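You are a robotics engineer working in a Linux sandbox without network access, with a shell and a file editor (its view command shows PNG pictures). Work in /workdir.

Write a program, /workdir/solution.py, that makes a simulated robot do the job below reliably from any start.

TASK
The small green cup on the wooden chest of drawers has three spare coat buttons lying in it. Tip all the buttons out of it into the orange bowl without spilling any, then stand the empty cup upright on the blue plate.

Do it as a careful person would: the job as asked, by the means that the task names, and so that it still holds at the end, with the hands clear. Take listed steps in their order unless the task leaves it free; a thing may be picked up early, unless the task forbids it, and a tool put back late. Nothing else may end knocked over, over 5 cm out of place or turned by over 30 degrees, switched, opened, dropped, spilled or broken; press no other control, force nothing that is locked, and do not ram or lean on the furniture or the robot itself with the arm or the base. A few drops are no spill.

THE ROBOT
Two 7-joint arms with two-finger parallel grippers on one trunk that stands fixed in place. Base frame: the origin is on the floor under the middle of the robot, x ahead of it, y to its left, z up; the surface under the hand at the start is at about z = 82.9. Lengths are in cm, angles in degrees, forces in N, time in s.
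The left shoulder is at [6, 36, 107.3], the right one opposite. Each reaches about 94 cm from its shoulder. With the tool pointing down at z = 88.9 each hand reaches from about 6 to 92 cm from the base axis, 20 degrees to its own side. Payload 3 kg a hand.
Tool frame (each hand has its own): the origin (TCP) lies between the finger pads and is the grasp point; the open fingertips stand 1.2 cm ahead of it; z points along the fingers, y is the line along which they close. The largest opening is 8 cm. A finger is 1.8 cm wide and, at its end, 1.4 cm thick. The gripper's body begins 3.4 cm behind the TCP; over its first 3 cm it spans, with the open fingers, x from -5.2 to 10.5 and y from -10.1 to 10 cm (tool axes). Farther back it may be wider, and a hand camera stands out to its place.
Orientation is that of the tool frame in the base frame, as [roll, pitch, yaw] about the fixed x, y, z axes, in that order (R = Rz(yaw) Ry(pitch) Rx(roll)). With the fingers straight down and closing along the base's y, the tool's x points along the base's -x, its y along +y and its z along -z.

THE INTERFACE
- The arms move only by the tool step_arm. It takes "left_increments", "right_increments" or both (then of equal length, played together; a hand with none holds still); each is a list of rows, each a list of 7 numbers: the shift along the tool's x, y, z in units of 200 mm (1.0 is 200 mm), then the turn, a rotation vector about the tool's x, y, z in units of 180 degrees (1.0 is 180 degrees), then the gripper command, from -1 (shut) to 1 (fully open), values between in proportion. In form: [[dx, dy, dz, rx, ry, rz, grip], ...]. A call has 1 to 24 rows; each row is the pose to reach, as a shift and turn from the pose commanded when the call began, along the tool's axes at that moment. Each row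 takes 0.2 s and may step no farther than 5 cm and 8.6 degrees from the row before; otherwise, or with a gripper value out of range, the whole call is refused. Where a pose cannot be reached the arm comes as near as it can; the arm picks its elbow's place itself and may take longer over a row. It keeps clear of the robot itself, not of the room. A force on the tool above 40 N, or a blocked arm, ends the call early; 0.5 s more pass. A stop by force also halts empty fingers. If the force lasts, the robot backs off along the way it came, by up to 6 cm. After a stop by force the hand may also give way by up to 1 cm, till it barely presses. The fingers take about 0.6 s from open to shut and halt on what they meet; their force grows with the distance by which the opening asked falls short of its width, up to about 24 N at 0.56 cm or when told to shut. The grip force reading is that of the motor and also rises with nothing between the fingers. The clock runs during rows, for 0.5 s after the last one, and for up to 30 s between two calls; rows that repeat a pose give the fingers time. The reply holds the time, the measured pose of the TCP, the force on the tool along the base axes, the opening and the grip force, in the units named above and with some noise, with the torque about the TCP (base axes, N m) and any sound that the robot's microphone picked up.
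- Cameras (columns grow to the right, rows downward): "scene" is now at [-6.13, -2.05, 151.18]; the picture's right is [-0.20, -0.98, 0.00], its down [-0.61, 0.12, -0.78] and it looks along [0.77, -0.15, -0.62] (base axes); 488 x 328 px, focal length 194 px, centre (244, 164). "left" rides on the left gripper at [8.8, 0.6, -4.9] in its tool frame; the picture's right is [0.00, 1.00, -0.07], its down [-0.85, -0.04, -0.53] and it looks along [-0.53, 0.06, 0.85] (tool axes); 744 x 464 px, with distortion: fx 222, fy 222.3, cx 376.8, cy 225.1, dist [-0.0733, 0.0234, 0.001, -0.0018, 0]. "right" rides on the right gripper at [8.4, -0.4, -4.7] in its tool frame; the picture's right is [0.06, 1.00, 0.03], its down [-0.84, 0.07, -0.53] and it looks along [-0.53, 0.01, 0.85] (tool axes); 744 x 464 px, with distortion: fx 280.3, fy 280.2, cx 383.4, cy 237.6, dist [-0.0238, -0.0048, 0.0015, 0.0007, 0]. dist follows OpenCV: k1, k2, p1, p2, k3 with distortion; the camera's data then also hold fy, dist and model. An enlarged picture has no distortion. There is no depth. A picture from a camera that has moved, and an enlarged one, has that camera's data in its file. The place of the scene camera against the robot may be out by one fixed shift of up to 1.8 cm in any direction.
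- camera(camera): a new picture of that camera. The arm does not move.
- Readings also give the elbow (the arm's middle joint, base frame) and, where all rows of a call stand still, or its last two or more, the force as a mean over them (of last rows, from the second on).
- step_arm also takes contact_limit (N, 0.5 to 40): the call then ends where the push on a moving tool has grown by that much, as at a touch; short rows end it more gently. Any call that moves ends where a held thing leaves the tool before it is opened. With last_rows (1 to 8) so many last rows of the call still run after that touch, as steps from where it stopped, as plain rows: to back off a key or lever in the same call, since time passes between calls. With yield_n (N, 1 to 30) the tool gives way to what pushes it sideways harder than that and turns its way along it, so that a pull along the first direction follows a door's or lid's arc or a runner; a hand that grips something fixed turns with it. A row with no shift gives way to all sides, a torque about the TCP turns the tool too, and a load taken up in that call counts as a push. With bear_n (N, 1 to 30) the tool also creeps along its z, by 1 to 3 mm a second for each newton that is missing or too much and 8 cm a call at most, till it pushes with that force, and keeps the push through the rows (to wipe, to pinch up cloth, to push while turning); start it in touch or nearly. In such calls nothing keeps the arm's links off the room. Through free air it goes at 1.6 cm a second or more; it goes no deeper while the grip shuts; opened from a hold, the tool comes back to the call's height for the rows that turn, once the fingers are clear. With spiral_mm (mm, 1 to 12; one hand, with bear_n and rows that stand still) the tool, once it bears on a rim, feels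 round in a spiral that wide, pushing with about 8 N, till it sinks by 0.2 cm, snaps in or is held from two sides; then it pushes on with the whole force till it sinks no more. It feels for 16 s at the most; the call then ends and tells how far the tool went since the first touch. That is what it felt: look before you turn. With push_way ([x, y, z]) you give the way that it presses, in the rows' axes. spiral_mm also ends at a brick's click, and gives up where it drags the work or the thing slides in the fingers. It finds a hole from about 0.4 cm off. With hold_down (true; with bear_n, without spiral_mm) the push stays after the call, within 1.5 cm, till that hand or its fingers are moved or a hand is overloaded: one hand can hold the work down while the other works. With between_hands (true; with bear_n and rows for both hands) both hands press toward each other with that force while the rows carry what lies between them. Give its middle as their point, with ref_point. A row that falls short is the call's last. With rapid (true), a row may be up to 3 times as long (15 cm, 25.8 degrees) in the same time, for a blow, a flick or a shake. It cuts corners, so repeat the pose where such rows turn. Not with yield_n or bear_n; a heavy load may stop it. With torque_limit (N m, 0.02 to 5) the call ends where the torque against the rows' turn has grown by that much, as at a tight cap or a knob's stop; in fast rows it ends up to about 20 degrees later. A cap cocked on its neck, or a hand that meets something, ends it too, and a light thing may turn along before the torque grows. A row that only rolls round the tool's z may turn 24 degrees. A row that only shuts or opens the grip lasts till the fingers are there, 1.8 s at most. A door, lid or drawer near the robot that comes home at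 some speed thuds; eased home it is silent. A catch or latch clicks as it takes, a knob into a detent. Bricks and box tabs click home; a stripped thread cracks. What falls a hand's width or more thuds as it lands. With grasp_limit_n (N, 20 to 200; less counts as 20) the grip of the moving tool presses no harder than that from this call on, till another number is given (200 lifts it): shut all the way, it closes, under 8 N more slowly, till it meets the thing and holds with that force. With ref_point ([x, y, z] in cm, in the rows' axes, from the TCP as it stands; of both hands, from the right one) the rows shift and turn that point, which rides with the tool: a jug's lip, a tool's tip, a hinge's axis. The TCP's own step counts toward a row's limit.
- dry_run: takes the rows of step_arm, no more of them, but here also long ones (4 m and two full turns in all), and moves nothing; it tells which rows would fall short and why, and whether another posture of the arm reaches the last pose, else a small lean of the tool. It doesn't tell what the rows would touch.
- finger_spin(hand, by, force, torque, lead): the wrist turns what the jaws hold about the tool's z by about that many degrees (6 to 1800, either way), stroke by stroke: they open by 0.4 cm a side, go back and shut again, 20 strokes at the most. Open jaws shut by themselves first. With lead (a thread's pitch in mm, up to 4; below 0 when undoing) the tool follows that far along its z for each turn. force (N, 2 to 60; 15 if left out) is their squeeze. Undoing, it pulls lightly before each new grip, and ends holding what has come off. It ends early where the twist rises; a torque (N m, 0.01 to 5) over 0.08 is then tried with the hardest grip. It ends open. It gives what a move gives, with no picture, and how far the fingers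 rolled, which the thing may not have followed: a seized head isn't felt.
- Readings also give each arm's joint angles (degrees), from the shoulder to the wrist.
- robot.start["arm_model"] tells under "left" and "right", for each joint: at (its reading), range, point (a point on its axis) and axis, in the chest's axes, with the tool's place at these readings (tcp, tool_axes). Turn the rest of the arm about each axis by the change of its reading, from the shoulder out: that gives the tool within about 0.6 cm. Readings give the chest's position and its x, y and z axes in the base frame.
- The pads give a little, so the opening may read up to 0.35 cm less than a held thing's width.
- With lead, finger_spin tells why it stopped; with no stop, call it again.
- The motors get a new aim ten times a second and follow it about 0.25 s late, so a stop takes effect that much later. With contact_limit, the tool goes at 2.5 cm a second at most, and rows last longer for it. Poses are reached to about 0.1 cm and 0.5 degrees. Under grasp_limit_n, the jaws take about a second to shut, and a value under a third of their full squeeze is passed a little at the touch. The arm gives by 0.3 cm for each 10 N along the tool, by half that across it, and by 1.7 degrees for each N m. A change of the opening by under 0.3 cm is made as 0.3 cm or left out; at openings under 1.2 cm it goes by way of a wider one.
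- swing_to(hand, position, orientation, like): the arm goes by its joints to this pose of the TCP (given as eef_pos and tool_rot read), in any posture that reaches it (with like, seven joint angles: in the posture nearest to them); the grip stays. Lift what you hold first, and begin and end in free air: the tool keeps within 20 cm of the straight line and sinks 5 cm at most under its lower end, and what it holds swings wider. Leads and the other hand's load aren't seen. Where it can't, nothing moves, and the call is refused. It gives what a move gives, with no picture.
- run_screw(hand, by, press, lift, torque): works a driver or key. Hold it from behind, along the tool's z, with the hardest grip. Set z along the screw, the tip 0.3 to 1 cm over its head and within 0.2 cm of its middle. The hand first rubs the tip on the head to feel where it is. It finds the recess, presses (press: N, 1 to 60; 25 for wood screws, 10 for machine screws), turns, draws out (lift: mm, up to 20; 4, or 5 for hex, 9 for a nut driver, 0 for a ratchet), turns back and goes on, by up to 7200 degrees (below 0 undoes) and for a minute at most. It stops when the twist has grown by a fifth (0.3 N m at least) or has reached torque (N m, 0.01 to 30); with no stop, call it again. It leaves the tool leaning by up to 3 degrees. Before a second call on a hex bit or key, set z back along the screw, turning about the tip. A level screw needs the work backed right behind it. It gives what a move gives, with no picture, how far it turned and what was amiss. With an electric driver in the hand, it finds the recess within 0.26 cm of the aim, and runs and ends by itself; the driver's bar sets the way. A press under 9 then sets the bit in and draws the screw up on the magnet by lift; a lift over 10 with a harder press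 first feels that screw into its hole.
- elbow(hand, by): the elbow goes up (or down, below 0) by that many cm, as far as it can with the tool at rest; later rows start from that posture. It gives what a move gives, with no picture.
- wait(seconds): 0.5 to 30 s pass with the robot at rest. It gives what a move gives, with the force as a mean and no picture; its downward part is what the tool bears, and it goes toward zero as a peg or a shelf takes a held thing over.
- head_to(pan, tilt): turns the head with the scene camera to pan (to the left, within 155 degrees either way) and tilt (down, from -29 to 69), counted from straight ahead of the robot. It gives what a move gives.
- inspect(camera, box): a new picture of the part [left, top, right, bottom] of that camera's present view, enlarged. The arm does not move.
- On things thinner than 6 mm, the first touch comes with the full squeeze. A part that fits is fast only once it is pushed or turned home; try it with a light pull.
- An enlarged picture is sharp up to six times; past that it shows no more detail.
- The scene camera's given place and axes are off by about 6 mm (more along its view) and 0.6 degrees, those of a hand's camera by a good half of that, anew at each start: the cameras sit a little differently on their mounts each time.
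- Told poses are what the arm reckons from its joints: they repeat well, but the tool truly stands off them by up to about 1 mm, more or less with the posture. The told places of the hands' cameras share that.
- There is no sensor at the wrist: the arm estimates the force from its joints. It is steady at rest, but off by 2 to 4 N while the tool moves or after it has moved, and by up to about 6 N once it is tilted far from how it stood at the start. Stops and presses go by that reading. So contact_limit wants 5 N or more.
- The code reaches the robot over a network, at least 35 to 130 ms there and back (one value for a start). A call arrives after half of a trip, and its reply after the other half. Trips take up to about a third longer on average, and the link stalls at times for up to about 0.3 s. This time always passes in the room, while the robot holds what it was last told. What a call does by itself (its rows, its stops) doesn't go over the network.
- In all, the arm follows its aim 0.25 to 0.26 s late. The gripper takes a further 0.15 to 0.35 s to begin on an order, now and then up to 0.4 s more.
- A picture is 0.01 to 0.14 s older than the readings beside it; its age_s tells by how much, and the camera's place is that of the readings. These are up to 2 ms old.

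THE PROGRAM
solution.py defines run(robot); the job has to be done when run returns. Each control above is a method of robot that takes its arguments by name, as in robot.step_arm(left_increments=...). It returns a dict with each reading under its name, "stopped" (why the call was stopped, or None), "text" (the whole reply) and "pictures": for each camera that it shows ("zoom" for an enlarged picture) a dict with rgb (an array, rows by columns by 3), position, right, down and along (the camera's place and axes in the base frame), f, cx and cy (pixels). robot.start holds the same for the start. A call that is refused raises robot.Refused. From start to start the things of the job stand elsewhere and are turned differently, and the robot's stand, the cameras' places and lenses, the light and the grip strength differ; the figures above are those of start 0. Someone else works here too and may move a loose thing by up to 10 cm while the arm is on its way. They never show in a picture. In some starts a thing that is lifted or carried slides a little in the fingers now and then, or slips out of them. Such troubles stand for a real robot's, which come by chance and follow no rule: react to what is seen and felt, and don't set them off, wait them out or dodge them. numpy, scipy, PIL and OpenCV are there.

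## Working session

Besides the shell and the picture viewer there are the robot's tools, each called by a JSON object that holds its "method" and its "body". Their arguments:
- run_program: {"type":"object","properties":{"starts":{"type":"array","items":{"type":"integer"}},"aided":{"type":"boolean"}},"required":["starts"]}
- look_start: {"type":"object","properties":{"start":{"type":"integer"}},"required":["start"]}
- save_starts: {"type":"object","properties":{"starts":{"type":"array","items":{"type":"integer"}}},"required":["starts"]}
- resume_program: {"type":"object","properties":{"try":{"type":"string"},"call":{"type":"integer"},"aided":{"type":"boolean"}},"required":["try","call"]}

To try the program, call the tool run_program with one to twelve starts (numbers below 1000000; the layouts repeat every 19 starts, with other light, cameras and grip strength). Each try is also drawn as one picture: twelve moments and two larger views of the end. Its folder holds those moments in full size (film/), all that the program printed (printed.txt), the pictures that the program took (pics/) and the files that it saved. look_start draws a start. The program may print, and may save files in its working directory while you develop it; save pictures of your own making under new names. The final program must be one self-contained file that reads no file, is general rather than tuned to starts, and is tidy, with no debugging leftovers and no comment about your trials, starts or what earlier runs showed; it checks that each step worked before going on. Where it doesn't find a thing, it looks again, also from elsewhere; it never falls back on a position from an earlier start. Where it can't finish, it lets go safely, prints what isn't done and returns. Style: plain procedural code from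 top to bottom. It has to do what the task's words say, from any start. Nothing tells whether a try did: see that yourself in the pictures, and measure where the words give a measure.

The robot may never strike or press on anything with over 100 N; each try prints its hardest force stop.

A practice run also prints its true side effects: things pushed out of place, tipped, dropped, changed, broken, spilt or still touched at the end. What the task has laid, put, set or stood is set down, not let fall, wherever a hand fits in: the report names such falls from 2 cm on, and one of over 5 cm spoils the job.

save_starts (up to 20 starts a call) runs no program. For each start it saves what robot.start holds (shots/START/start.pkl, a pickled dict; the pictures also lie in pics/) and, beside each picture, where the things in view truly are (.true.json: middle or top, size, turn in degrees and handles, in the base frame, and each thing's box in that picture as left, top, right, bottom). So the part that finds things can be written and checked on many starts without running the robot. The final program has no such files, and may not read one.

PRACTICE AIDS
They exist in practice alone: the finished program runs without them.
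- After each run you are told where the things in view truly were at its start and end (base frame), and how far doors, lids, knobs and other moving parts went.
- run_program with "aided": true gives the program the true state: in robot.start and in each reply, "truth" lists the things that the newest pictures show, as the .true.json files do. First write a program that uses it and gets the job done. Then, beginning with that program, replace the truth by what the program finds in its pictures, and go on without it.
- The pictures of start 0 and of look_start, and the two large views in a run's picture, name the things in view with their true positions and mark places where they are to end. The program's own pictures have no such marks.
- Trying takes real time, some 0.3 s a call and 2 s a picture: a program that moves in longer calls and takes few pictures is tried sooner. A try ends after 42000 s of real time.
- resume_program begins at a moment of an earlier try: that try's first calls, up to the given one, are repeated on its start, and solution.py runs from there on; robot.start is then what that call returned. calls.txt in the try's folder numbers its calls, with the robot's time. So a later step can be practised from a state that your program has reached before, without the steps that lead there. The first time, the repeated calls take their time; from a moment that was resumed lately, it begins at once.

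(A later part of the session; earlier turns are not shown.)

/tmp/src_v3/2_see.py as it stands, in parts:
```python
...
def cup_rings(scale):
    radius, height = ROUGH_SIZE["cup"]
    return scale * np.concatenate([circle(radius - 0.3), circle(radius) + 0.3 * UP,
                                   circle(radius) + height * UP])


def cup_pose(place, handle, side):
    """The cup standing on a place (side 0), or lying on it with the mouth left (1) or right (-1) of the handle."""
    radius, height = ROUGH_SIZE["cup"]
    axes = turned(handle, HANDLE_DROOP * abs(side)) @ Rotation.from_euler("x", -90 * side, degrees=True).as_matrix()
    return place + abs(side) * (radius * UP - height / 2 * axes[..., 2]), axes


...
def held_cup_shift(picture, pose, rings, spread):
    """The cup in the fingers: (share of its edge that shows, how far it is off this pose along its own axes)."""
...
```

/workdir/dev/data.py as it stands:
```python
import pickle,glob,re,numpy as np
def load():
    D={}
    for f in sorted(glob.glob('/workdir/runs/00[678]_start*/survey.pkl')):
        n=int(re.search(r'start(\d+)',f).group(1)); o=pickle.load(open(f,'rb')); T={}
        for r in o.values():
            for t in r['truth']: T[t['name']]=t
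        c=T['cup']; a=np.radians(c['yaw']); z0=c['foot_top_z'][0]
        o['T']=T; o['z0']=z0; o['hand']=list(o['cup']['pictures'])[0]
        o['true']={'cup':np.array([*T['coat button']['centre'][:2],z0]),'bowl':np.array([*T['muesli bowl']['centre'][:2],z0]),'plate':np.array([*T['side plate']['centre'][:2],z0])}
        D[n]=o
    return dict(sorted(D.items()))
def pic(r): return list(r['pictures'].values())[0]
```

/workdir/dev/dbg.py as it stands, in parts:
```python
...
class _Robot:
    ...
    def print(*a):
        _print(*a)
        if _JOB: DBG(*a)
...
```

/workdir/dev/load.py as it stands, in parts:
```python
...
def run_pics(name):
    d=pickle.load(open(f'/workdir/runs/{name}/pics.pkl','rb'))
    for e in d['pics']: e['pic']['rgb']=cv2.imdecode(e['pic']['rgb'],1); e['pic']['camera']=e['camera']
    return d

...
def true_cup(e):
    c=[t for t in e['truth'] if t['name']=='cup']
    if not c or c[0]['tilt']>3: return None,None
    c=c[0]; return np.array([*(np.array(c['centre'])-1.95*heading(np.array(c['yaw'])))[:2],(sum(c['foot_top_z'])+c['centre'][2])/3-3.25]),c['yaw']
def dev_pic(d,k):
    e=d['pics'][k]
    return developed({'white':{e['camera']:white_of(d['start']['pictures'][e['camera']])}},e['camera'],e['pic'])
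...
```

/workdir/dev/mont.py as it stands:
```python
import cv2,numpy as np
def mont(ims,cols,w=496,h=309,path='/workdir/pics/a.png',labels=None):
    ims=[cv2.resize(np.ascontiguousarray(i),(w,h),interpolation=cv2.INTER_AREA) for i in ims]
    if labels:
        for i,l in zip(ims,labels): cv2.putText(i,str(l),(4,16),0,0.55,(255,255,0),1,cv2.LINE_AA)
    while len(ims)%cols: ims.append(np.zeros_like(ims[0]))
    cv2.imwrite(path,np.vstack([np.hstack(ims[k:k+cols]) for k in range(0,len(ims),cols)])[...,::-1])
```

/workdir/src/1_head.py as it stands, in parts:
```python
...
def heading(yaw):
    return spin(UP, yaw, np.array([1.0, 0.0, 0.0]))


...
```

View /workdir/pics/a.png

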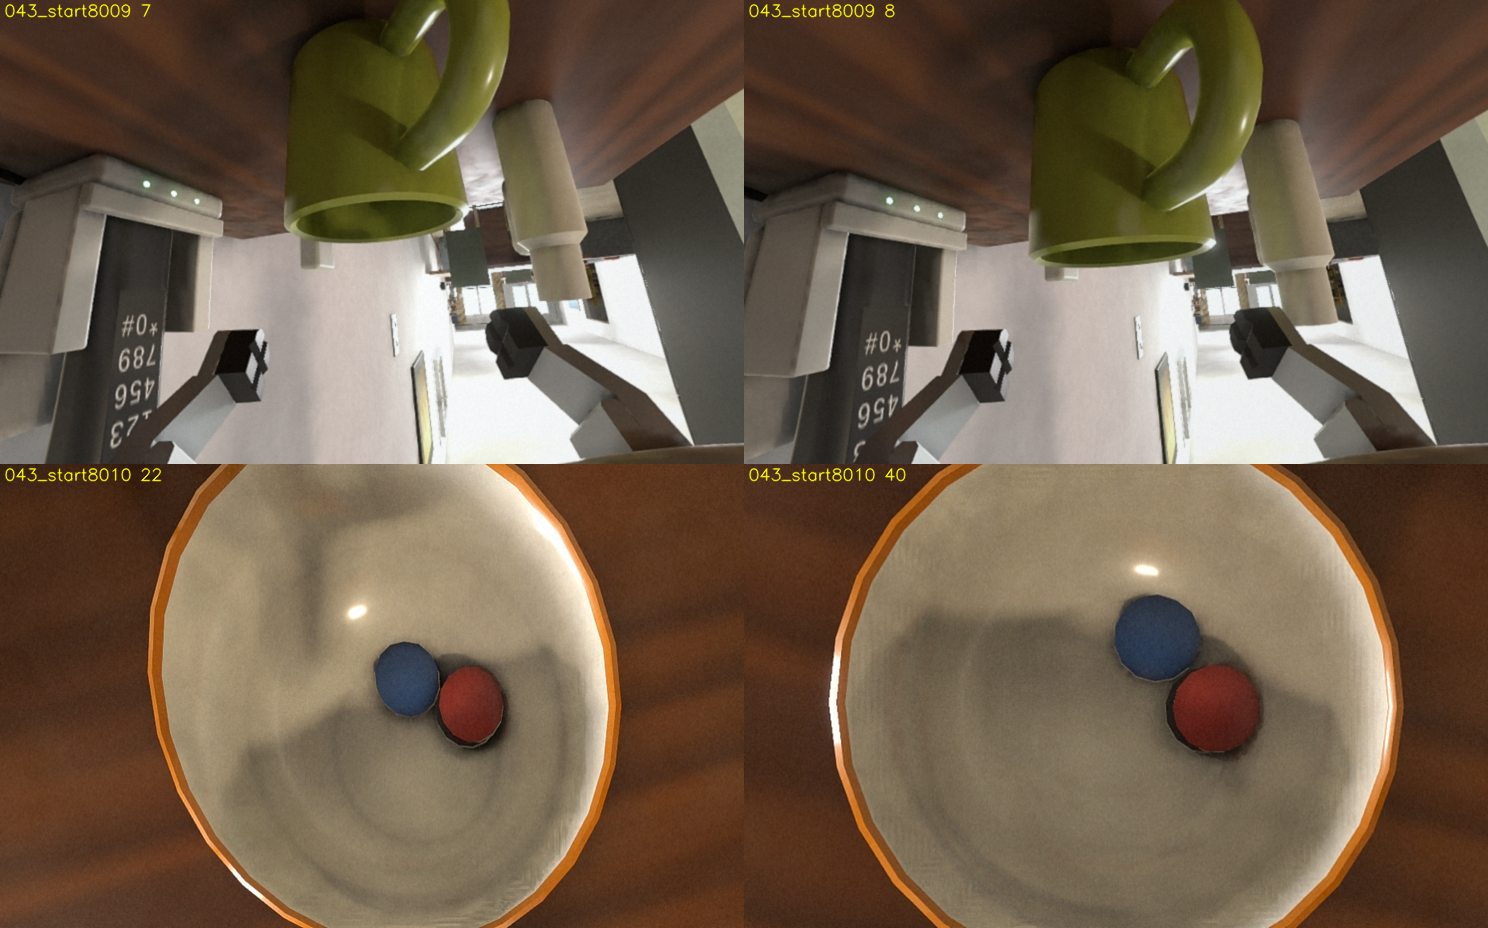

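```bash
cd /workdir/dev && cat > t42.py <<'E'
from load import *
from multiprocessing import Pool
DBG=lambda *a:None
def work(r):
    d=run_pics(r); out=[]; rng=np.random.default_rng(1)
    P=d['pics']
    for k,e in enumerate(P):
        if 'pick_up' in e['stack'][:3] and e['job']['holder'] is None and k+1<len(P):
            nxt=P[k+1]['job'] if 'pick_up' in P[k+1]['stack'][:3] else e['job']
            if e['truth'] and true_cup(e)[0] is None: continue
            p=dev_pic(d,k); rings=cup_rings(nxt['scale'])
            row=[]
            for sp in (0.15,0.3):
                row.append(held_cup_shift(p,cup_pose(nxt['cup'],nxt['handle'],0),rings,sp)[0])
                for dist in (1.5,3,6):
                    row.append(max(held_cup_shift(p,cup_pose(nxt['cup']+dist*heading(np.array(y)),nxt['handle'],0),rings,sp)[0] for y in rng.uniform(0,360,2)))
            out.append((r,k,p['along'][2],row))
    return out
runs=[os.path.basename(f) for f in sorted(glob.glob('/workdir/runs/0*')) if os.path.exists(f+'/pics.pkl') and int(os.path.basename(f)[:3])>=23]
with Pool(os.cpu_count()) as pool: R=sum(pool.map(work,runs),[])
A=np.array([r[3] for r in R]); print(len(A))
for q in (0,1,5,25,50,75,90,95,99,100): print(q,np.percentile(A,q,axis=0))
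for r in sorted(R,key=lambda r:r[3][0])[:6]: print(r[:3],np.array(r[3]))
print([ (r[1],np.array(r[3])) for r in R if r[0]=='043_start8009'][:2])
E
OMP_NUM_THREADS=1 timeout 560 python t42.py
```

```text
held fit [(0.78, array([-0.13,  0.15, -0.04])), (0.76, array([-0.14,  0.13, -0.05])), (0.74, array([-0.16,  0.11, -0.07])), (0.74, array([-0.16,  0.08, -0.09]))]
held fit [(0.29, array([ 0.13, -0.22,  0.02])), (0.28, array([ 0.11, -0.22,  0.02])), (0.28, array([ 0.11, -0.22,  0.01])), (0.26, array([ 0.13, -0.23, -0.  ]))]
held fit [(0.2, array([ 0.05,  0.19, -0.12])), (0.2, array([ 0.05,  0.19, -0.13])), (0.2, array([ 0.06,  0.2 , -0.15])), (0.21, array([ 0.06,  0.21, -0.16]))]
held fit [(0.27, array([-0.28,  0.13,  0.09])), (0.27, array([-0.28,  0.13,  0.08])), (0.26, array([-0.28,  0.13,  0.08])), (0.25, array([-0.29,  0.14,  0.07]))]
held fit [(0.14, array([ 0.03,  0.12, -0.15])), (0.13, array([ 0.03,  0.12, -0.14])), (0.12, array([ 0.03,  0.12, -0.16])), (0.12, array([ 0.03,  0.12, -0.16]))]
held fit []
held fit []
held fit [(0.78, array([-0.18,  0.15, -0.05])), (0.77, array([-0.21,  0.12, -0.08])), (0.76, array([-0.24,  0.1 , -0.11])), (0.76, array([-0.29,  0.05, -0.14]))]
held fit [(0.79, array([ 0.81,  0.86, -0.13])), (0.8, array([ 0.84,  0.84, -0.16])), (0.79, array([ 0.82,  0.81, -0.19])), (0.78, array([ 0.76,  0.77, -0.25]))]
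held fit [(0.62, array([ 0.11, -0.84,  0.06])), (0.61, array([ 0.12, -0.86,  0.04])), (0.61, array([ 0.12, -0.88,  0.02])), (0.6, array([ 0.13, -0.91, -0.02]))]
held fit [(0.16, array([ 0.39, -0.45, -0.  ])), (0.17, array([ 0.42, -0.47, -0.01])), (0.16, array([ 0.42, -0.47, -0.01])), (0.14, array([ 0.46, -0.49, -0.02]))]
held fit [(0.17, array([ 0.29,  0.53, -0.2 ])), (0.17, array([ 0.28,  0.52, -0.21])), (0.18, array([ 0.25,  0.54, -0.21])), (0.17, array([ 0.23,  0.53, -0.22]))]
held fit [(0.47, array([ 0.54, -0.66, -0.63])), (0.45, array([ 0.56, -0.69, -0.63])), (0.45, array([ 0.57, -0.72, -0.66])), (0.41, array([ 0.59, -0.77, -0.66]))]
held fit []
held fit [(0.97, array([0.14, 0.09, 0.03])), (0.94, array([ 0.2 ,  0.1 , -0.02])), (0.9, array([ 0.27,  0.12, -0.07])), (0.75, array([ 0.33,  0.11, -0.11]))]
held fit [(0.23, array([ 0.1 , -0.31,  0.01])), (0.22, array([ 0.1 , -0.32, -0.01])), (0.21, array([ 0.1 , -0.34, -0.03])), (0.2, array([ 0.11, -0.28, -0.06]))]
held fit [(0.23, array([-0.07,  0.33,  0.18])), (0.24, array([-0.1 ,  0.35,  0.15])), (0.24, array([-0.14,  0.37,  0.11])), (0.4, array([-0.15,  0.35,  0.06]))]
held fit [(0.15, array([-0.11,  0.13, -0.08])), (0.15, array([-0.11,  0.12, -0.11])), (0.14, array([-0.12,  0.12, -0.13])), (0.12, array([-0.13,  0.12, -0.13]))]
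held fit [(0.09, array([-0.05,  0.09,  0.11]))]
held fit [(0.06, array([-0.09, -0.02, -0.14])), (0.05, array([-0.1 , -0.  , -0.12])), (0.08, array([-0.13,  0.03, -0.11])), (0.23, array([-0.07, -0.05, -0.11]))]
held fit []
held fit [(0.97, array([0.17, 0.11, 0.01])), (0.96, array([ 0.26,  0.13, -0.06])), (0.91, array([ 0.36,  0.16, -0.13])), (0.79, array([ 0.47,  0.2 , -0.22]))]
held fit [(0.96, array([1.25, 0.97, 0.08])), (0.47, array([0.62, 0.27, 0.14])), (0.46, array([0.55, 0.13, 0.1 ])), (0.44, array([ 0.55, -0.17,  0.1 ]))]
held fit [(0.97, array([-0.33, -1.22, -0.04])), (0.97, array([-0.22, -1.18, -0.12])), (0.95, array([-0.12, -1.15, -0.2 ])), (0.81, array([ 0.  , -1.08, -0.28]))]
held fit [(0.14, array([ 0.21, -0.63,  0.08])), (0.12, array([ 0.2 , -0.63,  0.06]))]
held fit []
held fit []
held fit []
held fit [(0.82, array([-0.22, -0.23,  0.14])), (0.88, array([-0.26, -0.22,  0.09])), (0.9, array([-0.32, -0.21,  0.  ])), (0.62, array([-0.19, -0.02, -0.02]))]
held fit [(0.13, array([-0.01, -0.17, -0.03])), (0.13, array([-0.01, -0.17, -0.03])), (0.14, array([-0.02, -0.16, -0.03])), (0.18, array([-0.04, -0.05,  0.01]))]
held fit [(0.33, array([0.38, 0.41, 0.1 ])), (0.32, array([0.36, 0.4 , 0.1 ])), (0.32, array([0.37, 0.38, 0.09])), (0.29, array([0.05, 0.14, 0.04]))]
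held fit [(0.12, array([0.02, 0.15, 0.11])), (0.11, array([0.02, 0.14, 0.1 ])), (0.11, array([0.02, 0.15, 0.1 ])), (0.3, array([ 0.11, -0.08, -0.05]))]
held fit [(0.07, array([0.1 , 0.1 , 0.04])), (0.08, array([0.11, 0.09, 0.03])), (0.09, array([0.11, 0.09, 0.03])), (0.22, array([0.13, 0.07, 0.02]))]
held fit [(0.07, array([-0.07,  0.01,  0.04])), (0.07, array([-0.08,  0.01,  0.04])), (0.06, array([-0.09,  0.02,  0.04])), (0.07, array([-0.15,  0.  ,  0.03]))]
held fit []
held fit [(0.91, array([-0.25, -0.38,  0.33])), (0.91, array([-0.28, -0.33,  0.21])), (0.91, array([-0.35, -0.25,  0.02])), (0.86, array([-0.44, -0.11, -0.23]))]
held fit [(0.89, array([ 1.15, -0.28,  0.24])), (0.9, array([ 1.12, -0.23,  0.11])), (0.9, array([ 1.07, -0.14, -0.07])), (0.85, array([ 0.83,  0.  , -0.49]))]
held fit [(0.21, array([-0.63, -0.54,  0.08])), (0.21, array([-0.63, -0.52,  0.08])), (0.19, array([-0.59, -0.49,  0.06])), (0.19, array([-0.23, -0.14,  0.08]))]
held fit [(0.06, array([-0.02, -0.39, -0.07])), (0.06, array([-0.01, -0.39, -0.06])), (0.06, array([ 0.01, -0.41, -0.07])), (0.2, array([-0.1, -0.3, -0. ]))]
held fit [(0.09, array([0.43, 0.61, 0.3 ])), (0.09, array([0.41, 0.58, 0.28])), (0.09, array([0.38, 0.6 , 0.31])), (0.24, array([ 0.01, -0.16, -0.  ]))]
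held fit [(0.06, array([ 0.28, -0.01, -0.  ])), (0.06, array([ 0.28, -0.02, -0.  ])), (0.06, array([ 0.28, -0.01,  0.  ])), (0.15, array([ 0.31, -0.08, -0.02]))]
held fit []
held fit [(1.0, array([-0.21, -0.26, -0.33])), (0.98, array([-0.16, -0.27, -0.37])), (0.92, array([-0.11, -0.25, -0.4 ])), (0.48, array([-0.1 , -0.22, -0.17]))]
held fit [(0.35, array([-0.25,  0.02, -0.34])), (0.26, array([-0.23, -0.06, -0.29])), (0.29, array([-0.22, -0.11, -0.24])), (0.18, array([-0.17, -0.11, -0.09]))]
held fit [(0.47, array([ 0.09, -0.15, -0.05])), (0.45, array([ 0.08, -0.11, -0.07])), (0.44, array([ 0.07, -0.07, -0.1 ])), (0.21, array([ 0.13, -0.05,  0.06]))]
held fit [(0.04, array([-0.14,  0.03, -0.13])), (0.09, array([-0.13,  0.04, -0.12])), (0.13, array([-0.14, -0.04, -0.11])), (0.06, array([-0.12,  0.01, -0.06]))]
held fit [(0.05, array([-0.07, -0.11, -0.12])), (0.04, array([-0.07, -0.11, -0.1 ])), (0.04, array([-0.07, -0.11, -0.09])), (0.04, array([-0.06, -0.08, -0.03]))]
held fit []
held fit [(0.05, array([-0.04, -0.07, -0.04])), (0.05, array([-0.04, -0.07, -0.04])), (0.05, array([-0.04, -0.06, -0.03])), (0.05, array([-0.04, -0.05, -0.02]))]
held fit [(1.0, array([-0.22, -0.27, -0.38])), (0.99, array([-0.14, -0.3 , -0.44])), (0.94, array([-0.06, -0.3 , -0.5 ])), (0.62, array([ 0.03, -0.3 , -0.57]))]
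held fit [(1.0, array([-1.15,  0.79, -0.42])), (1.0, array([-1.03,  0.75, -0.49])), (0.94, array([-0.88,  0.72, -0.56])), (0.67, array([-0.7 ,  0.68, -0.83]))]
held fit [(1.0, array([-1.44,  0.35, -0.43])), (0.98, array([-1.29,  0.31, -0.5 ])), (0.89, array([-1.12,  0.27, -0.57])), (0.59, array([-0.95,  0.23, -0.8 ]))]
held fit [(0.39, array([ 0.  , -0.65,  0.24])), (0.39, array([-0.03, -0.61,  0.21])), (0.39, array([-0.07, -0.55,  0.19])), (0.21, array([-0.27, -0.42, -0.33]))]
held fit [(0.44, array([-0.9 , -0.22, -0.69])), (0.51, array([-0.97, -0.11, -0.75])), (0.48, array([-0.88,  0.03, -0.83])), (0.23, array([-0.67, -0.21, -0.34]))]
held fit []
held fit []
held fit [(0.99, array([-0.41, -0.14, -0.38])), (0.97, array([-0.37, -0.16, -0.42])), (0.94, array([-0.33, -0.19, -0.45])), (0.84, array([-0.27, -0.18, -0.45]))]
held fit [(0.38, array([ 0.25,  0.6 , -0.3 ])), (0.34, array([ 0.21,  0.53, -0.31])), (0.31, array([ 0.19,  0.48, -0.31])), (0.29, array([ 0.17,  0.45, -0.28]))]
held fit [(0.46, array([ 0.07, -0.13, -0.11])), (0.42, array([ 0.08, -0.1 , -0.13])), (0.4, array([ 0.09, -0.05, -0.14])), (0.4, array([ 0.1 ,  0.  , -0.18]))]
held fit []
held fit [(0.24, array([-0.16, -0.11, -0.13])), (0.24, array([-0.17, -0.15, -0.13])), (0.21, array([-0.19, -0.18, -0.12])), (0.15, array([-0.21, -0.19, -0.11]))]
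held fit [(0.21, array([ 0.08,  0.15, -0.07])), (0.18, array([ 0.09,  0.16, -0.08])), (0.18, array([ 0.11,  0.17, -0.07])), (0.18, array([ 0.12,  0.18, -0.06]))]
held fit []
held fit [(0.99, array([-0.42, -0.16, -0.43])), (0.98, array([-0.37, -0.2 , -0.48])), (0.96, array([-0.3 , -0.25, -0.56])), (0.93, array([-0.2 , -0.31, -0.64]))]
held fit [(0.99, array([-0.99, -1.5 , -0.41])), (0.98, array([-0.94, -1.54, -0.47])), (0.94, array([-0.87, -1.57, -0.52])), (0.87, array([-0.78, -1.57, -0.58]))]
held fit [(1.0, array([-0.73,  1.24, -0.48])), (0.98, array([-0.67,  1.19, -0.54])), (0.98, array([-0.58,  1.11, -0.63])), (0.95, array([-0.46,  1.01, -0.72]))]held fit [(0.99, array([-0.21,  0.  ,  0.15])), (0.96, array([-0.17, -0.01,  0.13])), (0.94, array([-0.1 , -0.03,  0.09])), (0.94, array([-0.02, -0.03,  0.04]))]
held fit [(0.18, array([-0.09, -0.26,  0.17])), (0.17, array([-0.1 , -0.27,  0.13])), (0.17, array([-0.1 , -0.28,  0.07])), (0.21, array([-0.07, -0.19,  0.02]))]
held fit [(0.23, array([0.08, 0.34, 0.19])), (0.23, array([0.12, 0.33, 0.22])), (0.26, array([0.13, 0.34, 0.21])), (0.23, array([0.08, 0.21, 0.1 ]))]
held fit [(0.22, array([ 0.04,  0.23, -0.02])), (0.22, array([ 0.02,  0.22, -0.05])), (0.21, array([ 0.01,  0.22, -0.08])), (0.23, array([-0.03,  0.09, -0.13]))]
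held fit [(0.07, array([0.01, 0.1 , 0.1 ])), (0.07, array([0.01, 0.11, 0.11])), (0.08, array([0.02, 0.11, 0.1 ])), (0.11, array([-0.01,  0.08,  0.02]))]
held fit [(0.3, array([-0.08, -0.22, -0.17])), (0.27, array([-0.08, -0.24, -0.15])), (0.26, array([-0.08, -0.26, -0.15])), (0.22, array([-0.06, -0.19, -0.09]))]
held fit []
held fit [(0.98, array([-0.31,  0.03,  0.29])), (0.96, array([-0.24,  0.01,  0.23])), (0.93, array([-0.14, -0.02,  0.14])), (0.93, array([-0.04, -0.03,  0.05]))]
held fit [(0.96, array([1.06, 0.36, 0.35])), (0.93, array([1.13, 0.34, 0.29])), (0.92, array([1.22, 0.31, 0.22])), (0.88, array([1.27, 0.27, 0.15]))]
held fit [(0.99, array([-1.36, -0.95,  0.25])), (0.96, array([-1.29, -0.97,  0.17])), (0.95, array([-1.2 , -1.  ,  0.09])), (0.96, array([-1.04, -1.  , -0.03]))]
held fit [(0.13, array([-0.2 , -0.65,  0.36])), (0.12, array([-0.22, -0.67,  0.31]))]
held fit [(0.15, array([0.05, 0.67, 0.14])), (0.16, array([0.04, 0.72, 0.13])), (0.15, array([0.04, 0.75, 0.11])), (0.16, array([-0.02,  0.43, -0.01]))]
held fit []
held fit []
held fit [(0.8, array([-0.06,  0.17,  0.11])), (0.8, array([-0.08,  0.13,  0.09])), (0.79, array([-0.08,  0.08,  0.04])), (0.79, array([-0.08,  0.02, -0.  ]))]
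held fit [(0.26, array([ 0.26, -0.11, -0.01])), (0.26, array([ 0.25, -0.11, -0.03])), (0.25, array([ 0.26, -0.1 , -0.05])), (0.24, array([ 0.26, -0.1 , -0.07]))]
held fit [(0.23, array([-0.04,  0.12,  0.04])), (0.23, array([-0.05,  0.12,  0.04])), (0.23, array([-0.06,  0.13,  0.01])), (0.21, array([-0.06,  0.14, -0.01]))]
held fit [(0.17, array([-0.14,  0.23,  0.13])), (0.2, array([-0.15,  0.24,  0.14])), (0.27, array([-0.16,  0.24,  0.15])), (0.29, array([-0.13,  0.22,  0.1 ]))]
held fit [(0.16, array([-0.02,  0.06,  0.02])), (0.16, array([-0.02,  0.06,  0.02])), (0.15, array([-0.03,  0.06,  0.01])), (0.15, array([-0.03,  0.06,  0.  ]))]
held fit []
held fit []
held fit [(0.8, array([-0.05,  0.21,  0.15])), (0.8, array([-0.08,  0.17,  0.11])), (0.8, array([-0.09,  0.1 ,  0.05])), (0.79, array([-0.12,  0.02, -0.02]))]
held fit [(0.32, array([-0.07,  0.92,  0.02])), (0.34, array([-0.12,  1.06,  0.  ])), (0.76, array([-0.31,  1.45, -0.01])), (0.61, array([-0.27,  1.24, -0.09]))]
held fit [(0.8, array([ 0.82, -0.93,  0.16])), (0.8, array([ 0.8 , -0.98,  0.12])), (0.8, array([ 0.77, -1.04,  0.06])), (0.78, array([ 0.73, -1.1 , -0.01]))]
held fit [(0.21, array([ 0.66, -0.25, -0.17])), (0.2, array([ 0.66, -0.23, -0.18])), (0.2, array([ 0.64, -0.2 , -0.22])), (0.2, array([ 0.65, -0.2 , -0.24]))]
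held fit [(0.16, array([-0.14,  0.27,  0.22])), (0.16, array([-0.14,  0.3 ,  0.21])), (0.16, array([-0.18,  0.34,  0.17])), (0.14, array([-0.2 ,  0.32,  0.15]))]
held fit [(0.23, array([ 0.02,  0.32, -0.55])), (0.21, array([ 0.  ,  0.34, -0.57])), (0.17, array([-0.03,  0.34, -0.53])), (0.11, array([-0.06,  0.32, -0.4 ]))]
held fit []
held fit [(0.97, array([-0.26,  0.13,  0.31])), (0.97, array([-0.27,  0.13,  0.21])), (0.97, array([-0.31,  0.11,  0.06])), (0.86, array([-0.33,  0.08, -0.06]))]
held fit [(0.15, array([-0.14, -0.2 ,  0.06])), (0.0, array([-0.06,  0.18, -0.01])), (0.16, array([-0.14, -0.2 ,  0.06])), (0.17, array([-0.14, -0.24,  0.07])), (0.2, array([-0.08, -0.15,  0.02]))]
held fit [(0.13, array([ 0.2 ,  0.27, -0.02])), (0.12, array([ 0.2 ,  0.28, -0.02])), (0.14, array([ 0.15,  0.31, -0.02])), (0.15, array([ 0.17,  0.29, -0.02]))]
held fit [(0.12, array([-0.06, -0.08,  0.04])), (0.11, array([-0.06, -0.07,  0.03])), (0.11, array([-0.05, -0.08,  0.03])), (0.12, array([-0.02, -0.08,  0.04]))]
held fit [(0.05, array([ 0.03, -0.12,  0.02])), (0.05, array([ 0.03, -0.12,  0.02])), (0.05, array([ 0.03, -0.12,  0.02])), (0.05, array([ 0.04, -0.12,  0.02]))]
held fit []
held fit []
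held fit [(0.98, array([-0.25,  0.15,  0.42])), (0.96, array([-0.27,  0.14,  0.29])), (0.97, array([-0.32,  0.11,  0.07])), (0.86, array([-0.37,  0.09, -0.16]))]
held fit [(0.98, array([-1.69, -0.14,  0.46])), (0.96, array([-1.71, -0.14,  0.34])), (0.97, array([-1.75, -0.16,  0.13])), (0.46, array([-1.5 , -0.23,  0.02]))]
held fit [(0.98, array([-1.49, -0.64,  0.46])), (0.06, array([ 2.11, -0.64, -0.06])), (0.96, array([-1.5 , -0.65,  0.34])), (0.05, array([ 2.23, -0.63, -0.05])), (0.97, array([-1.55, -0.67,  0.13])), (0.66, array([-1.43, -0.7 , -0.05]))]
held fit [(0.07, array([0.52, 0.26, 0.  ])), (0.07, array([ 0.48,  0.29, -0.  ])), (0.11, array([0.77, 0.31, 0.  ])), (0.12, array([ 0.66,  0.32, -0.01]))]
held fit [(0.11, array([-0.4 , -0.28,  0.14])), (0.11, array([-0.4 , -0.28,  0.13])), (0.1, array([-0.4 , -0.34,  0.13])), (0.12, array([-0.46, -0.28,  0.08]))]
held fit []
held fit []
held fit [(1.0, array([-0.24,  0.04, -0.23])), (0.98, array([-0.18,  0.02, -0.29])), (0.9, array([-0.11, -0.05, -0.32])), (0.76, array([-0.02, -0.11, -0.29]))]
held fit [(0.23, array([-0.21, -0.19, -0.22])), (0.24, array([-0.22, -0.18, -0.26])), (0.18, array([-0.16, -0.17, -0.22])), (0.15, array([-0.13, -0.08, -0.22]))]
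held fit [(0.34, array([ 0.32,  0.45, -0.06])), (0.36, array([ 0.29,  0.43, -0.1 ])), (0.32, array([ 0.21,  0.21, -0.08])), (0.28, array([ 0.08,  0.06, -0.09]))]
held fit [(0.13, array([ 0.02,  0.15, -0.18])), (0.09, array([ 0.01,  0.15, -0.18])), (0.07, array([ 0.02,  0.16, -0.16])), (0.15, array([ 0.05,  0.26, -0.15]))]
held fit [(0.15, array([0.08, 0.15, 0.03])), (0.15, array([ 0.08,  0.15, -0.  ])), (0.15, array([ 0.1 ,  0.23, -0.01])), (0.25, array([ 0.02,  0.03, -0.  ]))]
held fit [(0.05, array([-0.06,  0.04, -0.09])), (0.05, array([-0.06,  0.04, -0.08])), (0.08, array([-0.04,  0.09, -0.07])), (0.12, array([-0.05,  0.06, -0.06]))]
held fit [(0.05, array([-0.06, -0.04, -0.06])), (0.05, array([-0.06, -0.04, -0.05])), (0.05, array([-0.06, -0.04, -0.07])), (0.05, array([-0.03,  0.02, -0.05]))]
held fit [(1.0, array([-0.27,  0.05, -0.23])), (0.98, array([-0.19,  0.01, -0.31])), (0.9, array([-0.09, -0.06, -0.37])), (0.79, array([ 0.09, -0.23, -0.42]))]
held fit [(1.0, array([ 1.01, -0.51, -0.18])), (0.97, array([ 1.09, -0.54, -0.25])), (0.86, array([ 1.15, -0.59, -0.29])), (0.33, array([ 0.64, -0.34, -0.28]))]
< truncated lines 117-1322 >
....22, array([ 0.03,  0.05, -0.1 ]))]
held fit []
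held fit [(0.05, array([ 0.05, -0.09, -0.08])), (0.05, array([ 0.05, -0.09, -0.07])), (0.05, array([ 0.05, -0.09, -0.06])), (0.05, array([ 0.05, -0.08, -0.06]))]
held fit [(0.94, array([ 0.34,  0.02, -0.3 ])), (0.96, array([ 0.38,  0.08, -0.37])), (0.94, array([ 0.44,  0.14, -0.44])), (0.93, array([ 0.5 ,  0.19, -0.5 ]))]
held fit [(0.43, array([-0.23, -0.01, -0.25])), (0.44, array([-0.24, -0.01, -0.3 ])), (0.43, array([-0.25, -0.  , -0.35])), (0.44, array([-0.24,  0.02, -0.34]))]
held fit [(0.13, array([ 0.1 , -0.1 ,  0.01])), (0.11, array([ 0.09, -0.09,  0.  ])), (0.11, array([ 0.08, -0.1 , -0.03])), (0.13, array([ 0.09, -0.12, -0.06]))]
held fit [(0.32, array([0.35, 0.  , 0.01])), (0.2, array([ 0.25,  0.03, -0.02])), (0.19, array([ 0.18,  0.05, -0.06])), (0.2, array([-0.01,  0.16, -0.15]))]
held fit []
held fit []
held fit [(0.89, array([-0.03, -0.68, -0.19])), (0.89, array([ 0.01, -0.62, -0.25])), (0.89, array([ 0.06, -0.55, -0.32])), (0.98, array([ 0.14, -0.46, -0.42]))]
held fit [(0.89, array([ 1.29, -1.3 , -0.18])), (0.89, array([ 1.33, -1.24, -0.23])), (0.89, array([ 1.38, -1.17, -0.31])), (0.97, array([ 1.45, -1.07, -0.42]))]
held fit [(0.89, array([ 1.4 , -0.8 , -0.16])), (0.89, array([ 1.44, -0.74, -0.21])), (0.89, array([ 1.49, -0.67, -0.29])), (0.96, array([ 1.56, -0.58, -0.39]))]
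held fit [(0.35, array([-0.77,  0.28, -0.3 ])), (0.35, array([-0.78,  0.3 , -0.35])), (0.34, array([-0.82,  0.32, -0.41])), (0.29, array([-0.9 ,  0.47, -0.49]))]
held fit [(0.14, array([ 0.51, -0.42, -0.  ])), (0.13, array([ 0.49, -0.39, -0.02])), (0.13, array([ 0.5 , -0.43, -0.06])), (0.15, array([ 0.54, -0.5 , -0.14]))]
held fit []
held fit [(0.45, array([ 0.21, -0.41, -0.62])), (0.41, array([ 0.25, -0.44, -0.64])), (0.37, array([ 0.29, -0.46, -0.68])), (0.28, array([ 0.34, -0.47, -0.56]))]
held fit [(0.7, array([ 0.04,  0.12, -0.17])), (0.51, array([ 0.06,  0.13, -0.12])), (0.47, array([ 0.08,  0.14, -0.08])), (0.43, array([ 0.12,  0.16, -0.  ]))]
held fit [(0.13, array([ 0.23,  0.05, -0.17])), (0.13, array([ 0.26,  0.05, -0.19])), (0.12, array([ 0.16,  0.01, -0.14])), (0.06, array([ 0.19,  0.04, -0.06]))]
held fit [(0.45, array([-0.14, -0.24, -0.08])), (0.44, array([-0.11, -0.22, -0.12])), (0.38, array([ 0.  , -0.11, -0.14])), (0.24, array([-0.07, -0.1 ,  0.02]))]
held fit [(0.1, array([ 0.02, -0.09, -0.09])), (0.11, array([ 0.03, -0.1 , -0.1 ])), (0.12, array([ 0.03, -0.08, -0.07])), (0.09, array([ 0.02, -0.07, -0.02]))]
held fit [(0.17, array([-0.05, -0.12,  0.06])), (0.18, array([-0.05, -0.12,  0.05])), (0.22, array([-0.07, -0.11,  0.  ])), (0.09, array([-0.06, -0.12, -0.03]))]
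held fit [(0.08, array([ 0.07, -0.03, -0.04])), (0.11, array([-0.  , -0.06, -0.04])), (0.2, array([-0.03, -0.06, -0.03])), (0.12, array([ 0.03, -0.05, -0.03]))]
held fit [(0.05, array([ 0.08,  0.02, -0.04])), (0.05, array([ 0.08,  0.02, -0.04])), (0.09, array([ 0.07,  0.02, -0.03])), (0.05, array([ 0.07,  0.01, -0.03]))]
held fit [(0.79, array([-0.1 ,  0.25, -0.41])), (0.75, array([-0.13,  0.31, -0.46])), (0.71, array([-0.08,  0.33, -0.45])), (0.44, array([ 0.17,  0.2 , -0.01]))]
held fit [(0.45, array([ 0.48,  0.55, -0.11])), (0.44, array([ 0.51,  0.56, -0.16])), (0.43, array([ 0.61,  0.53, -0.24])), (0.25, array([0.52, 0.69, 0.08]))]
held fit [(0.81, array([ 1.02, -0.35, -0.54])), (0.8, array([ 0.93, -0.28, -0.64])), (0.77, array([ 0.84, -0.16, -0.75])), (0.49, array([ 0.91, -0.15, -0.69]))]
held fit [(0.12, array([ 0.57,  0.13, -0.32])), (0.09, array([ 0.59,  0.14, -0.3 ])), (0.1, array([ 0.43,  0.05, -0.27])), (0.04, array([ 0.38,  0.05, -0.09]))]
held fit [(0.14, array([-0.1 , -0.33, -0.02])), (0.14, array([-0.12, -0.3 , -0.03])), (0.16, array([-0.2 , -0.3 , -0.06])), (0.08, array([-0.16, -0.21,  0.02]))]
held fit []
held fit []
held fit [(0.65, array([ 0.07,  0.12, -0.18])), (0.51, array([ 0.09,  0.13, -0.15])), (0.44, array([ 0.1 ,  0.16, -0.16])), (0.39, array([ 0.14,  0.14, -0.04]))]
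held fit [(0.57, array([ 0.02, -0.35, -0.37])), (0.55, array([-0.02, -0.33, -0.38])), (0.27, array([ 0.06, -0.12, -0.25])), (0.24, array([ 0.04, -0.18, -0.13]))]
held fit [(0.25, array([ 0.05,  0.07, -0.19])), (0.22, array([ 0.08,  0.07, -0.24])), (0.24, array([ 0.03,  0.01, -0.29])), (0.06, array([-0.  ,  0.05,  0.  ]))]
held fit [(0.08, array([-0.  , -0.11, -0.17])), (0.04, array([ 0.02, -0.11, -0.15])), (0.12, array([ 0.  , -0.08, -0.13])), (0.07, array([ 0.01, -0.07, -0.06]))]
held fit [(0.05, array([ 0.13,  0.03, -0.14])), (0.04, array([ 0.13,  0.03, -0.13])), (0.07, array([ 0.12,  0.04, -0.1 ])), (0.05, array([ 0.12,  0.04, -0.03]))]
held fit [(0.15, array([-0.09, -0.14, -0.15])), (0.14, array([-0.09, -0.13, -0.14])), (0.17, array([-0.11, -0.12, -0.08])), (0.15, array([-0.12, -0.13, -0.12]))]
held fit [(0.05, array([ 0.13,  0.08, -0.08])), (0.05, array([ 0.12,  0.06, -0.08])), (0.1, array([ 0.1 ,  0.05, -0.06])), (0.07, array([ 0.09,  0.03, -0.04]))]
held fit [(0.76, array([-0.06,  0.24, -0.37])), (0.73, array([-0.11,  0.32, -0.44])), (0.73, array([-0.09,  0.38, -0.52])), (0.4, array([ 0.19,  0.2 , -0.1 ]))]
held fit [(0.79, array([-0.44, -1.13, -0.44])), (0.74, array([-0.49, -1.04, -0.51])), (0.57, array([-0.31, -0.79, -0.57])), (0.23, array([-0.14, -0.78, -0.36]))]
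held fit [(0.8, array([ 0.  , -1.1 , -0.48])), (0.75, array([-0.04, -1.03, -0.55])), (0.77, array([-0.08, -0.85, -0.64])), (0.46, array([-0.07, -0.84, -0.65]))]
held fit [(0.21, array([ 0.65,  0.23, -0.16])), (0.2, array([ 0.5 ,  0.16, -0.18])), (0.25, array([ 0.48,  0.06, -0.37])), (0.08, array([ 0.41,  0.03, -0.28]))]
held fit [(0.23, array([ 0.15, -0.53, -0.55])), (0.25, array([ 0.25, -0.58, -0.63])), (0.35, array([ 0.21, -0.38, -0.7 ])), (0.1, array([ 0.36, -0.26, -0.42]))]
held fit []
held fit [(0.05, array([-0.07, -0.31, -0.15])), (0.05, array([-0.09, -0.32, -0.15])), (0.09, array([-0.19, -0.38, -0.15])), (0.07, array([ 0.13, -0.19, -0.06]))]
held fit [(0.71, array([-0.  ,  0.19, -0.12])), (0.49, array([ 0.04,  0.21, -0.07])), (0.45, array([ 0.05,  0.21, -0.04])), (0.42, array([0.09, 0.23, 0.04]))]
held fit [(0.45, array([-0.1 , -0.24, -0.05])), (0.44, array([-0.07, -0.23, -0.09])), (0.4, array([ 0.04, -0.1 , -0.11])), (0.22, array([-0.02, -0.1 ,  0.01]))]
held fit [(0.2, array([ 0.18,  0.16, -0.02])), (0.22, array([ 0.19,  0.16, -0.05])), (0.23, array([ 0.09,  0.06, -0.07])), (0.08, array([0.07, 0.08, 0.02]))]
held fit [(0.06, array([ 0.11,  0.04, -0.08])), (0.05, array([ 0.11,  0.04, -0.08])), (0.08, array([ 0.09,  0.02, -0.06])), (0.03, array([ 0.08,  0.02, -0.01]))]
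held fit [(0.04, array([ 0.01, -0.11, -0.1 ])), (0.04, array([ 0.03, -0.1 , -0.1 ])), (0.09, array([ 0.01, -0.09, -0.06])), (0.04, array([ 0.03, -0.09, -0.04]))]
held fit [(0.05, array([ 0.04, -0.06, -0.05])), (0.05, array([ 0.04, -0.07, -0.05])), (0.0, array([0.15, 0.07, 0.01])), (0.07, array([-0.  , -0.06, -0.02]))]
held fit [(0.05, array([ 0.01, -0.07, -0.02])), (0.04, array([ 0.01, -0.07, -0.01])), (0.07, array([ 0.  , -0.08, -0.02])), (0.04, array([ 0.06, -0.05, -0.03]))]
held fit [(0.79, array([-0.18,  0.32, -0.39])), (0.75, array([-0.2 ,  0.37, -0.44])), (0.64, array([-0.06,  0.37, -0.33])), (0.43, array([0.16, 0.28, 0.04]))]
held fit [(0.8, array([ 1.11,  0.75, -0.47])), (0.77, array([ 1.01,  0.81, -0.58])), (0.47, array([ 0.83,  0.65, -0.6 ])), (0.36, array([ 0.99,  0.7 , -0.4 ]))]
held fit [(0.48, array([-0.58, -0.81, -0.29])), (0.34, array([-0.44, -0.74, -0.34])), (0.29, array([ 0.15, -0.3 , -0.27])), (0.13, array([-0.17, -0.58,  0.03]))]
held fit [(0.1, array([ 0.46,  0.27, -0.1 ])), (0.1, array([ 0.45,  0.26, -0.12])), (0.1, array([ 0.33,  0.08, -0.13]))]
held fit [(0.25, array([0.35, 0.28, 0.24])), (0.26, array([0.29, 0.22, 0.19])), (0.19, array([ 0.31,  0.01, -0.17])), (0.09, array([ 0.31, -0.06, -0.35]))]
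held fit []
held fit []
held fit [(0.64, array([ 0.04,  0.22, -0.14])), (0.52, array([ 0.08,  0.24, -0.1 ])), (0.43, array([ 0.08,  0.24, -0.09])), (0.42, array([0.13, 0.26, 0.  ]))]
held fit [(0.23, array([-0.05, -0.09, -0.16])), (0.22, array([-0.04, -0.1 , -0.18])), (0.28, array([ 0.03, -0.06, -0.19])), (0.1, array([-0.01, -0.04,  0.03]))]
held fit [(0.23, array([ 0.22,  0.09, -0.24])), (0.2, array([ 0.21,  0.09, -0.26])), (0.2, array([ 0.17,  0.06, -0.22])), (0.08, array([ 0.17,  0.06, -0.09]))]
held fit [(0.05, array([ 0.12,  0.05, -0.15])), (0.04, array([ 0.12,  0.05, -0.14])), (0.07, array([ 0.1 ,  0.04, -0.11])), (0.05, array([ 0.11,  0.05, -0.04]))]
held fit [(0.18, array([-0.01, -0.06, -0.09])), (0.16, array([-0.01, -0.05, -0.09])), (0.18, array([-0.06, -0.1 , -0.1 ])), (0.1, array([-0.06, -0.05,  0.02]))]
held fit [(0.94, array([-0.53, -1.08, -0.35])), (0.96, array([-0.48, -1.01, -0.43])), (0.95, array([-0.42, -0.95, -0.51])), (0.94, array([-0.37, -0.9 , -0.56]))]
held fit [(0.42, array([ 0.67,  0.04, -0.16])), (0.41, array([ 0.48, -0.03, -0.2 ])), (0.43, array([ 0.43, -0.04, -0.25])), (0.43, array([ 0.38, -0.03, -0.29]))]
held fit [(0.47, array([-0.49,  0.35,  0.  ])), (0.46, array([-0.49,  0.31, -0.03])), (0.45, array([-0.48,  0.29, -0.08])), (0.45, array([-0.47,  0.28, -0.12]))]
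held fit [(0.19, array([-0.74,  0.47, -0.24])), (0.16, array([-0.68,  0.42, -0.26])), (0.16, array([-0.68,  0.43, -0.3 ])), (0.16, array([-0.67,  0.43, -0.35]))]
held fit [(0.44, array([-0.34, -0.24, -0.8 ])), (0.41, array([-0.36, -0.19, -0.81])), (0.37, array([-0.37, -0.17, -0.86])), (0.37, array([-0.41, -0.15, -0.9 ]))]
held fit []
held fit [(0.98, array([-0.05, -0.26, -0.17])), (0.96, array([ 0.03, -0.24, -0.22])), (0.94, array([ 0.08, -0.19, -0.27])), (0.48, array([ 0.01, -0.1 , -0.15]))]
held fit [(0.16, array([ 0.03, -0.27, -0.14])), (0.16, array([ 0.02, -0.27, -0.14])), (0.16, array([ 0.02, -0.28, -0.16])), (0.04, array([ 0.04, -0.18, -0.03]))]
held fit [(0.41, array([-0.13,  0.55,  0.03])), (0.5, array([-0.15,  0.53, -0.01])), (0.46, array([-0.13,  0.41, -0.04])), (0.25, array([0.04, 0.29, 0.12]))]
held fit [(0.07, array([-0.12,  0.1 , -0.15])), (0.06, array([-0.13,  0.1 , -0.14])), (0.06, array([-0.13,  0.1 , -0.14])), (0.05, array([-0.09,  0.09, -0.03]))]
held fit [(0.12, array([-0.06,  0.15,  0.08])), (0.12, array([-0.06,  0.15,  0.08])), (0.11, array([-0.07,  0.15,  0.05])), (0.04, array([-0.07,  0.1 , -0.01]))]
held fit [(0.07, array([-0.09, -0.  , -0.07])), (0.06, array([-0.09, -0.01, -0.07])), (0.11, array([-0.07, -0.03, -0.06])), (0.15, array([-0.05, -0.06, -0.06]))]
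held fit [(0.05, array([-0.02, -0.05, -0.04])), (0.05, array([-0.02, -0.05, -0.03]))]
held fit [(0.98, array([-0.05, -0.27, -0.18])), (0.97, array([ 0.05, -0.25, -0.26])), (0.94, array([ 0.16, -0.2 , -0.35])), (0.51, array([ 0.26, -0.08, -0.48]))]
held fit [(0.98, array([ 1.04,  0.6 , -0.11])), (0.96, array([ 1.14,  0.62, -0.18])), (0.94, array([ 1.21,  0.66, -0.25])), (0.38, array([0.7 , 0.73, 0.29]))]
held fit [(0.99, array([-0.56, -1.6 , -0.24])), (0.96, array([-0.44, -1.56, -0.32])), (0.9, array([-0.28, -1.5 , -0.41])), (0.59, array([-0.04, -1.36, -0.8 ]))]
held fit [(0.13, array([ 0.12, -0.61, -0.12])), (0.12, array([ 0.12, -0.62, -0.13]))]
held fit [(0.15, array([-0.5 ,  0.68, -0.07])), (0.15, array([-0.45,  0.65, -0.1 ])), (0.14, array([-0.48,  0.67, -0.15])), (0.05, array([-0.35,  0.43, -0.08]))]
held fit []
held fit []
held fit [(0.99, array([-0.05, -0.26, -0.13])), (0.97, array([-0.01, -0.23, -0.16])), (0.92, array([ 0.07, -0.17, -0.24])), (0.85, array([ 0.12, -0.11, -0.29]))]
held fit [(0.5, array([-0.18, -0.13, -0.18])), (0.47, array([-0.14, -0.19, -0.21])), (0.5, array([-0.08, -0.25, -0.31])), (0.45, array([-0.03, -0.27, -0.36]))]
held fit [(0.45, array([0.17, 0.05, 0.03])), (0.43, array([ 0.14,  0.06, -0.  ])), (0.43, array([ 0.09,  0.08, -0.09])), (0.43, array([ 0.05,  0.13, -0.14]))]
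held fit [(0.28, array([-0.12, -0.09, -0.25])), (0.28, array([-0.13, -0.09, -0.28])), (0.37, array([-0.21, -0.03, -0.34])), (0.24, array([-0.08, -0.1 , -0.22]))]
held fit [(0.15, array([ 0.03, -0.15, -0.15])), (0.13, array([ 0.03, -0.15, -0.15])), (0.12, array([ 0.03, -0.14, -0.19])), (0.11, array([ 0.  , -0.13, -0.19]))]
held fit []
held fit [(0.06, array([ 0.02, -0.09, -0.11])), (0.06, array([ 0.02, -0.09, -0.09])), (0.05, array([ 0.01, -0.08, -0.08])), (0.06, array([ 0.  , -0.06, -0.05]))]
held fit [(0.99, array([-0.07, -0.28, -0.14])), (0.98, array([-0.  , -0.25, -0.19])), (0.95, array([ 0.11, -0.17, -0.29])), (0.88, array([ 0.21, -0.09, -0.36]))]
held fit [(0.99, array([-1.42, -0.06, -0.22])), (0.99, array([-1.32, -0.01, -0.28])), (0.98, array([-1.16,  0.06, -0.36])), (0.71, array([-0.79,  0.25, -0.42]))]
held fit [(1.0, array([-1.36, -0.58, -0.24])), (0.98, array([-1.24, -0.53, -0.28])), (0.84, array([-1.03, -0.42, -0.35])), (0.67, array([-0.65, -0.24, -0.42]))]
held fit [(0.38, array([ 0.27, -0.4 ,  0.13])), (0.37, array([ 0.23, -0.39,  0.1 ])), (0.36, array([ 0.17, -0.37,  0.02])), (0.36, array([ 0.12, -0.33, -0.04]))]
held fit [(0.51, array([-0.4 , -0.64, -0.27])), (0.5, array([-0.43, -0.61, -0.32])), (0.5, array([-0.53, -0.57, -0.44])), (0.62, array([-0.63, -0.47, -0.51]))]
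held fit []
held fit []

held fit []
held fit []
held fit [(0.77, array([-0.13,  0.34, -0.35])), (0.72, array([-0.14,  0.4 , -0.39])), (0.65, array([-0.07,  0.45, -0.47])), (0.39, array([ 0.21,  0.34, -0.03]))]
held fit [(0.78, array([ 0.8 ,  1.35, -0.4 ])), (0.43, array([ 0.58,  0.98, -0.4 ])), (0.37, array([ 0.51,  0.59, -0.43])), (0.19, array([ 0.66,  0.65, -0.06]))]
held fit [(0.79, array([ 0.07, -1.01, -0.45])), (0.74, array([ 0.05, -0.93, -0.5 ])), (0.72, array([ 0.03, -0.76, -0.6 ])), (0.45, array([ 0.05, -0.77, -0.53]))]
held fit [(0.22, array([ 0.39,  0.39, -0.14])), (0.22, array([ 0.41,  0.38, -0.18])), (0.26, array([ 0.45,  0.12, -0.51])), (0.18, array([ 0.64,  0.19, -0.93]))]
held fit [(0.19, array([ 0.55,  0.25, -0.42])), (0.18, array([ 0.56,  0.25, -0.45])), (0.21, array([ 0.48,  0.18, -0.52])), (0.05, array([ 0.44,  0.19, -0.16]))]
held fit []
held fit []
102
0 [0.64 0.12 0.06 0.   0.74 0.54 0.07 0.  ]
1 [0.65 0.15 0.07 0.   0.76 0.56 0.08 0.  ]
5 [0.75 0.18 0.08 0.   0.78 0.8  0.1  0.  ]
25 [0.88 0.29 0.12 0.   0.9  0.88 0.16 0.  ]
50 [0.95 0.39 0.18 0.05 0.96 0.96 0.26 0.  ]
75 [0.98 0.53 0.27 0.1  0.98 0.99 0.47 0.07]
90 [1.   0.6  0.38 0.2  1.   1.   0.55 0.25]
95 [1.   0.69 0.42 0.22 1.   1.   0.6  0.38]
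99 [1.   1.   0.48 0.3  1.   1.   0.79 0.49]
100 [1.   1.   0.5  0.46 1.   1.   0.95 0.52]
('043_start8023', 19, -0.2074) [0.64 0.28 0.18 0.   0.77 0.79 0.26 0.  ]
('043_start8023', 8, -0.2041) [0.65 0.57 0.12 0.17 0.76 0.8  0.35 0.09]
('043_start8023', 7, -0.204) [0.7  0.45 0.22 0.2  0.79 0.81 0.16 0.  ]
('043_start8023', 18, -0.2077) [0.71 0.45 0.09 0.07 0.79 0.8  0.26 0.  ]
('032_start6033', 94, -0.153) [0.74 0.58 0.22 0.06 0.74 0.55 0.53 0.25]
('036_start6012', 18, -0.2449) [0.75 0.41 0.17 0.04 0.91 0.91 0.43 0.  ]
[(7, array([0.79, 0.29, 0.36, 0.1 , 0.8 , 0.8 , 0.24, 0.  ])), (8, array([0.76, 0.34, 0.41, 0.1 , 0.76, 0.77, 0.38, 0.  ]))]
```

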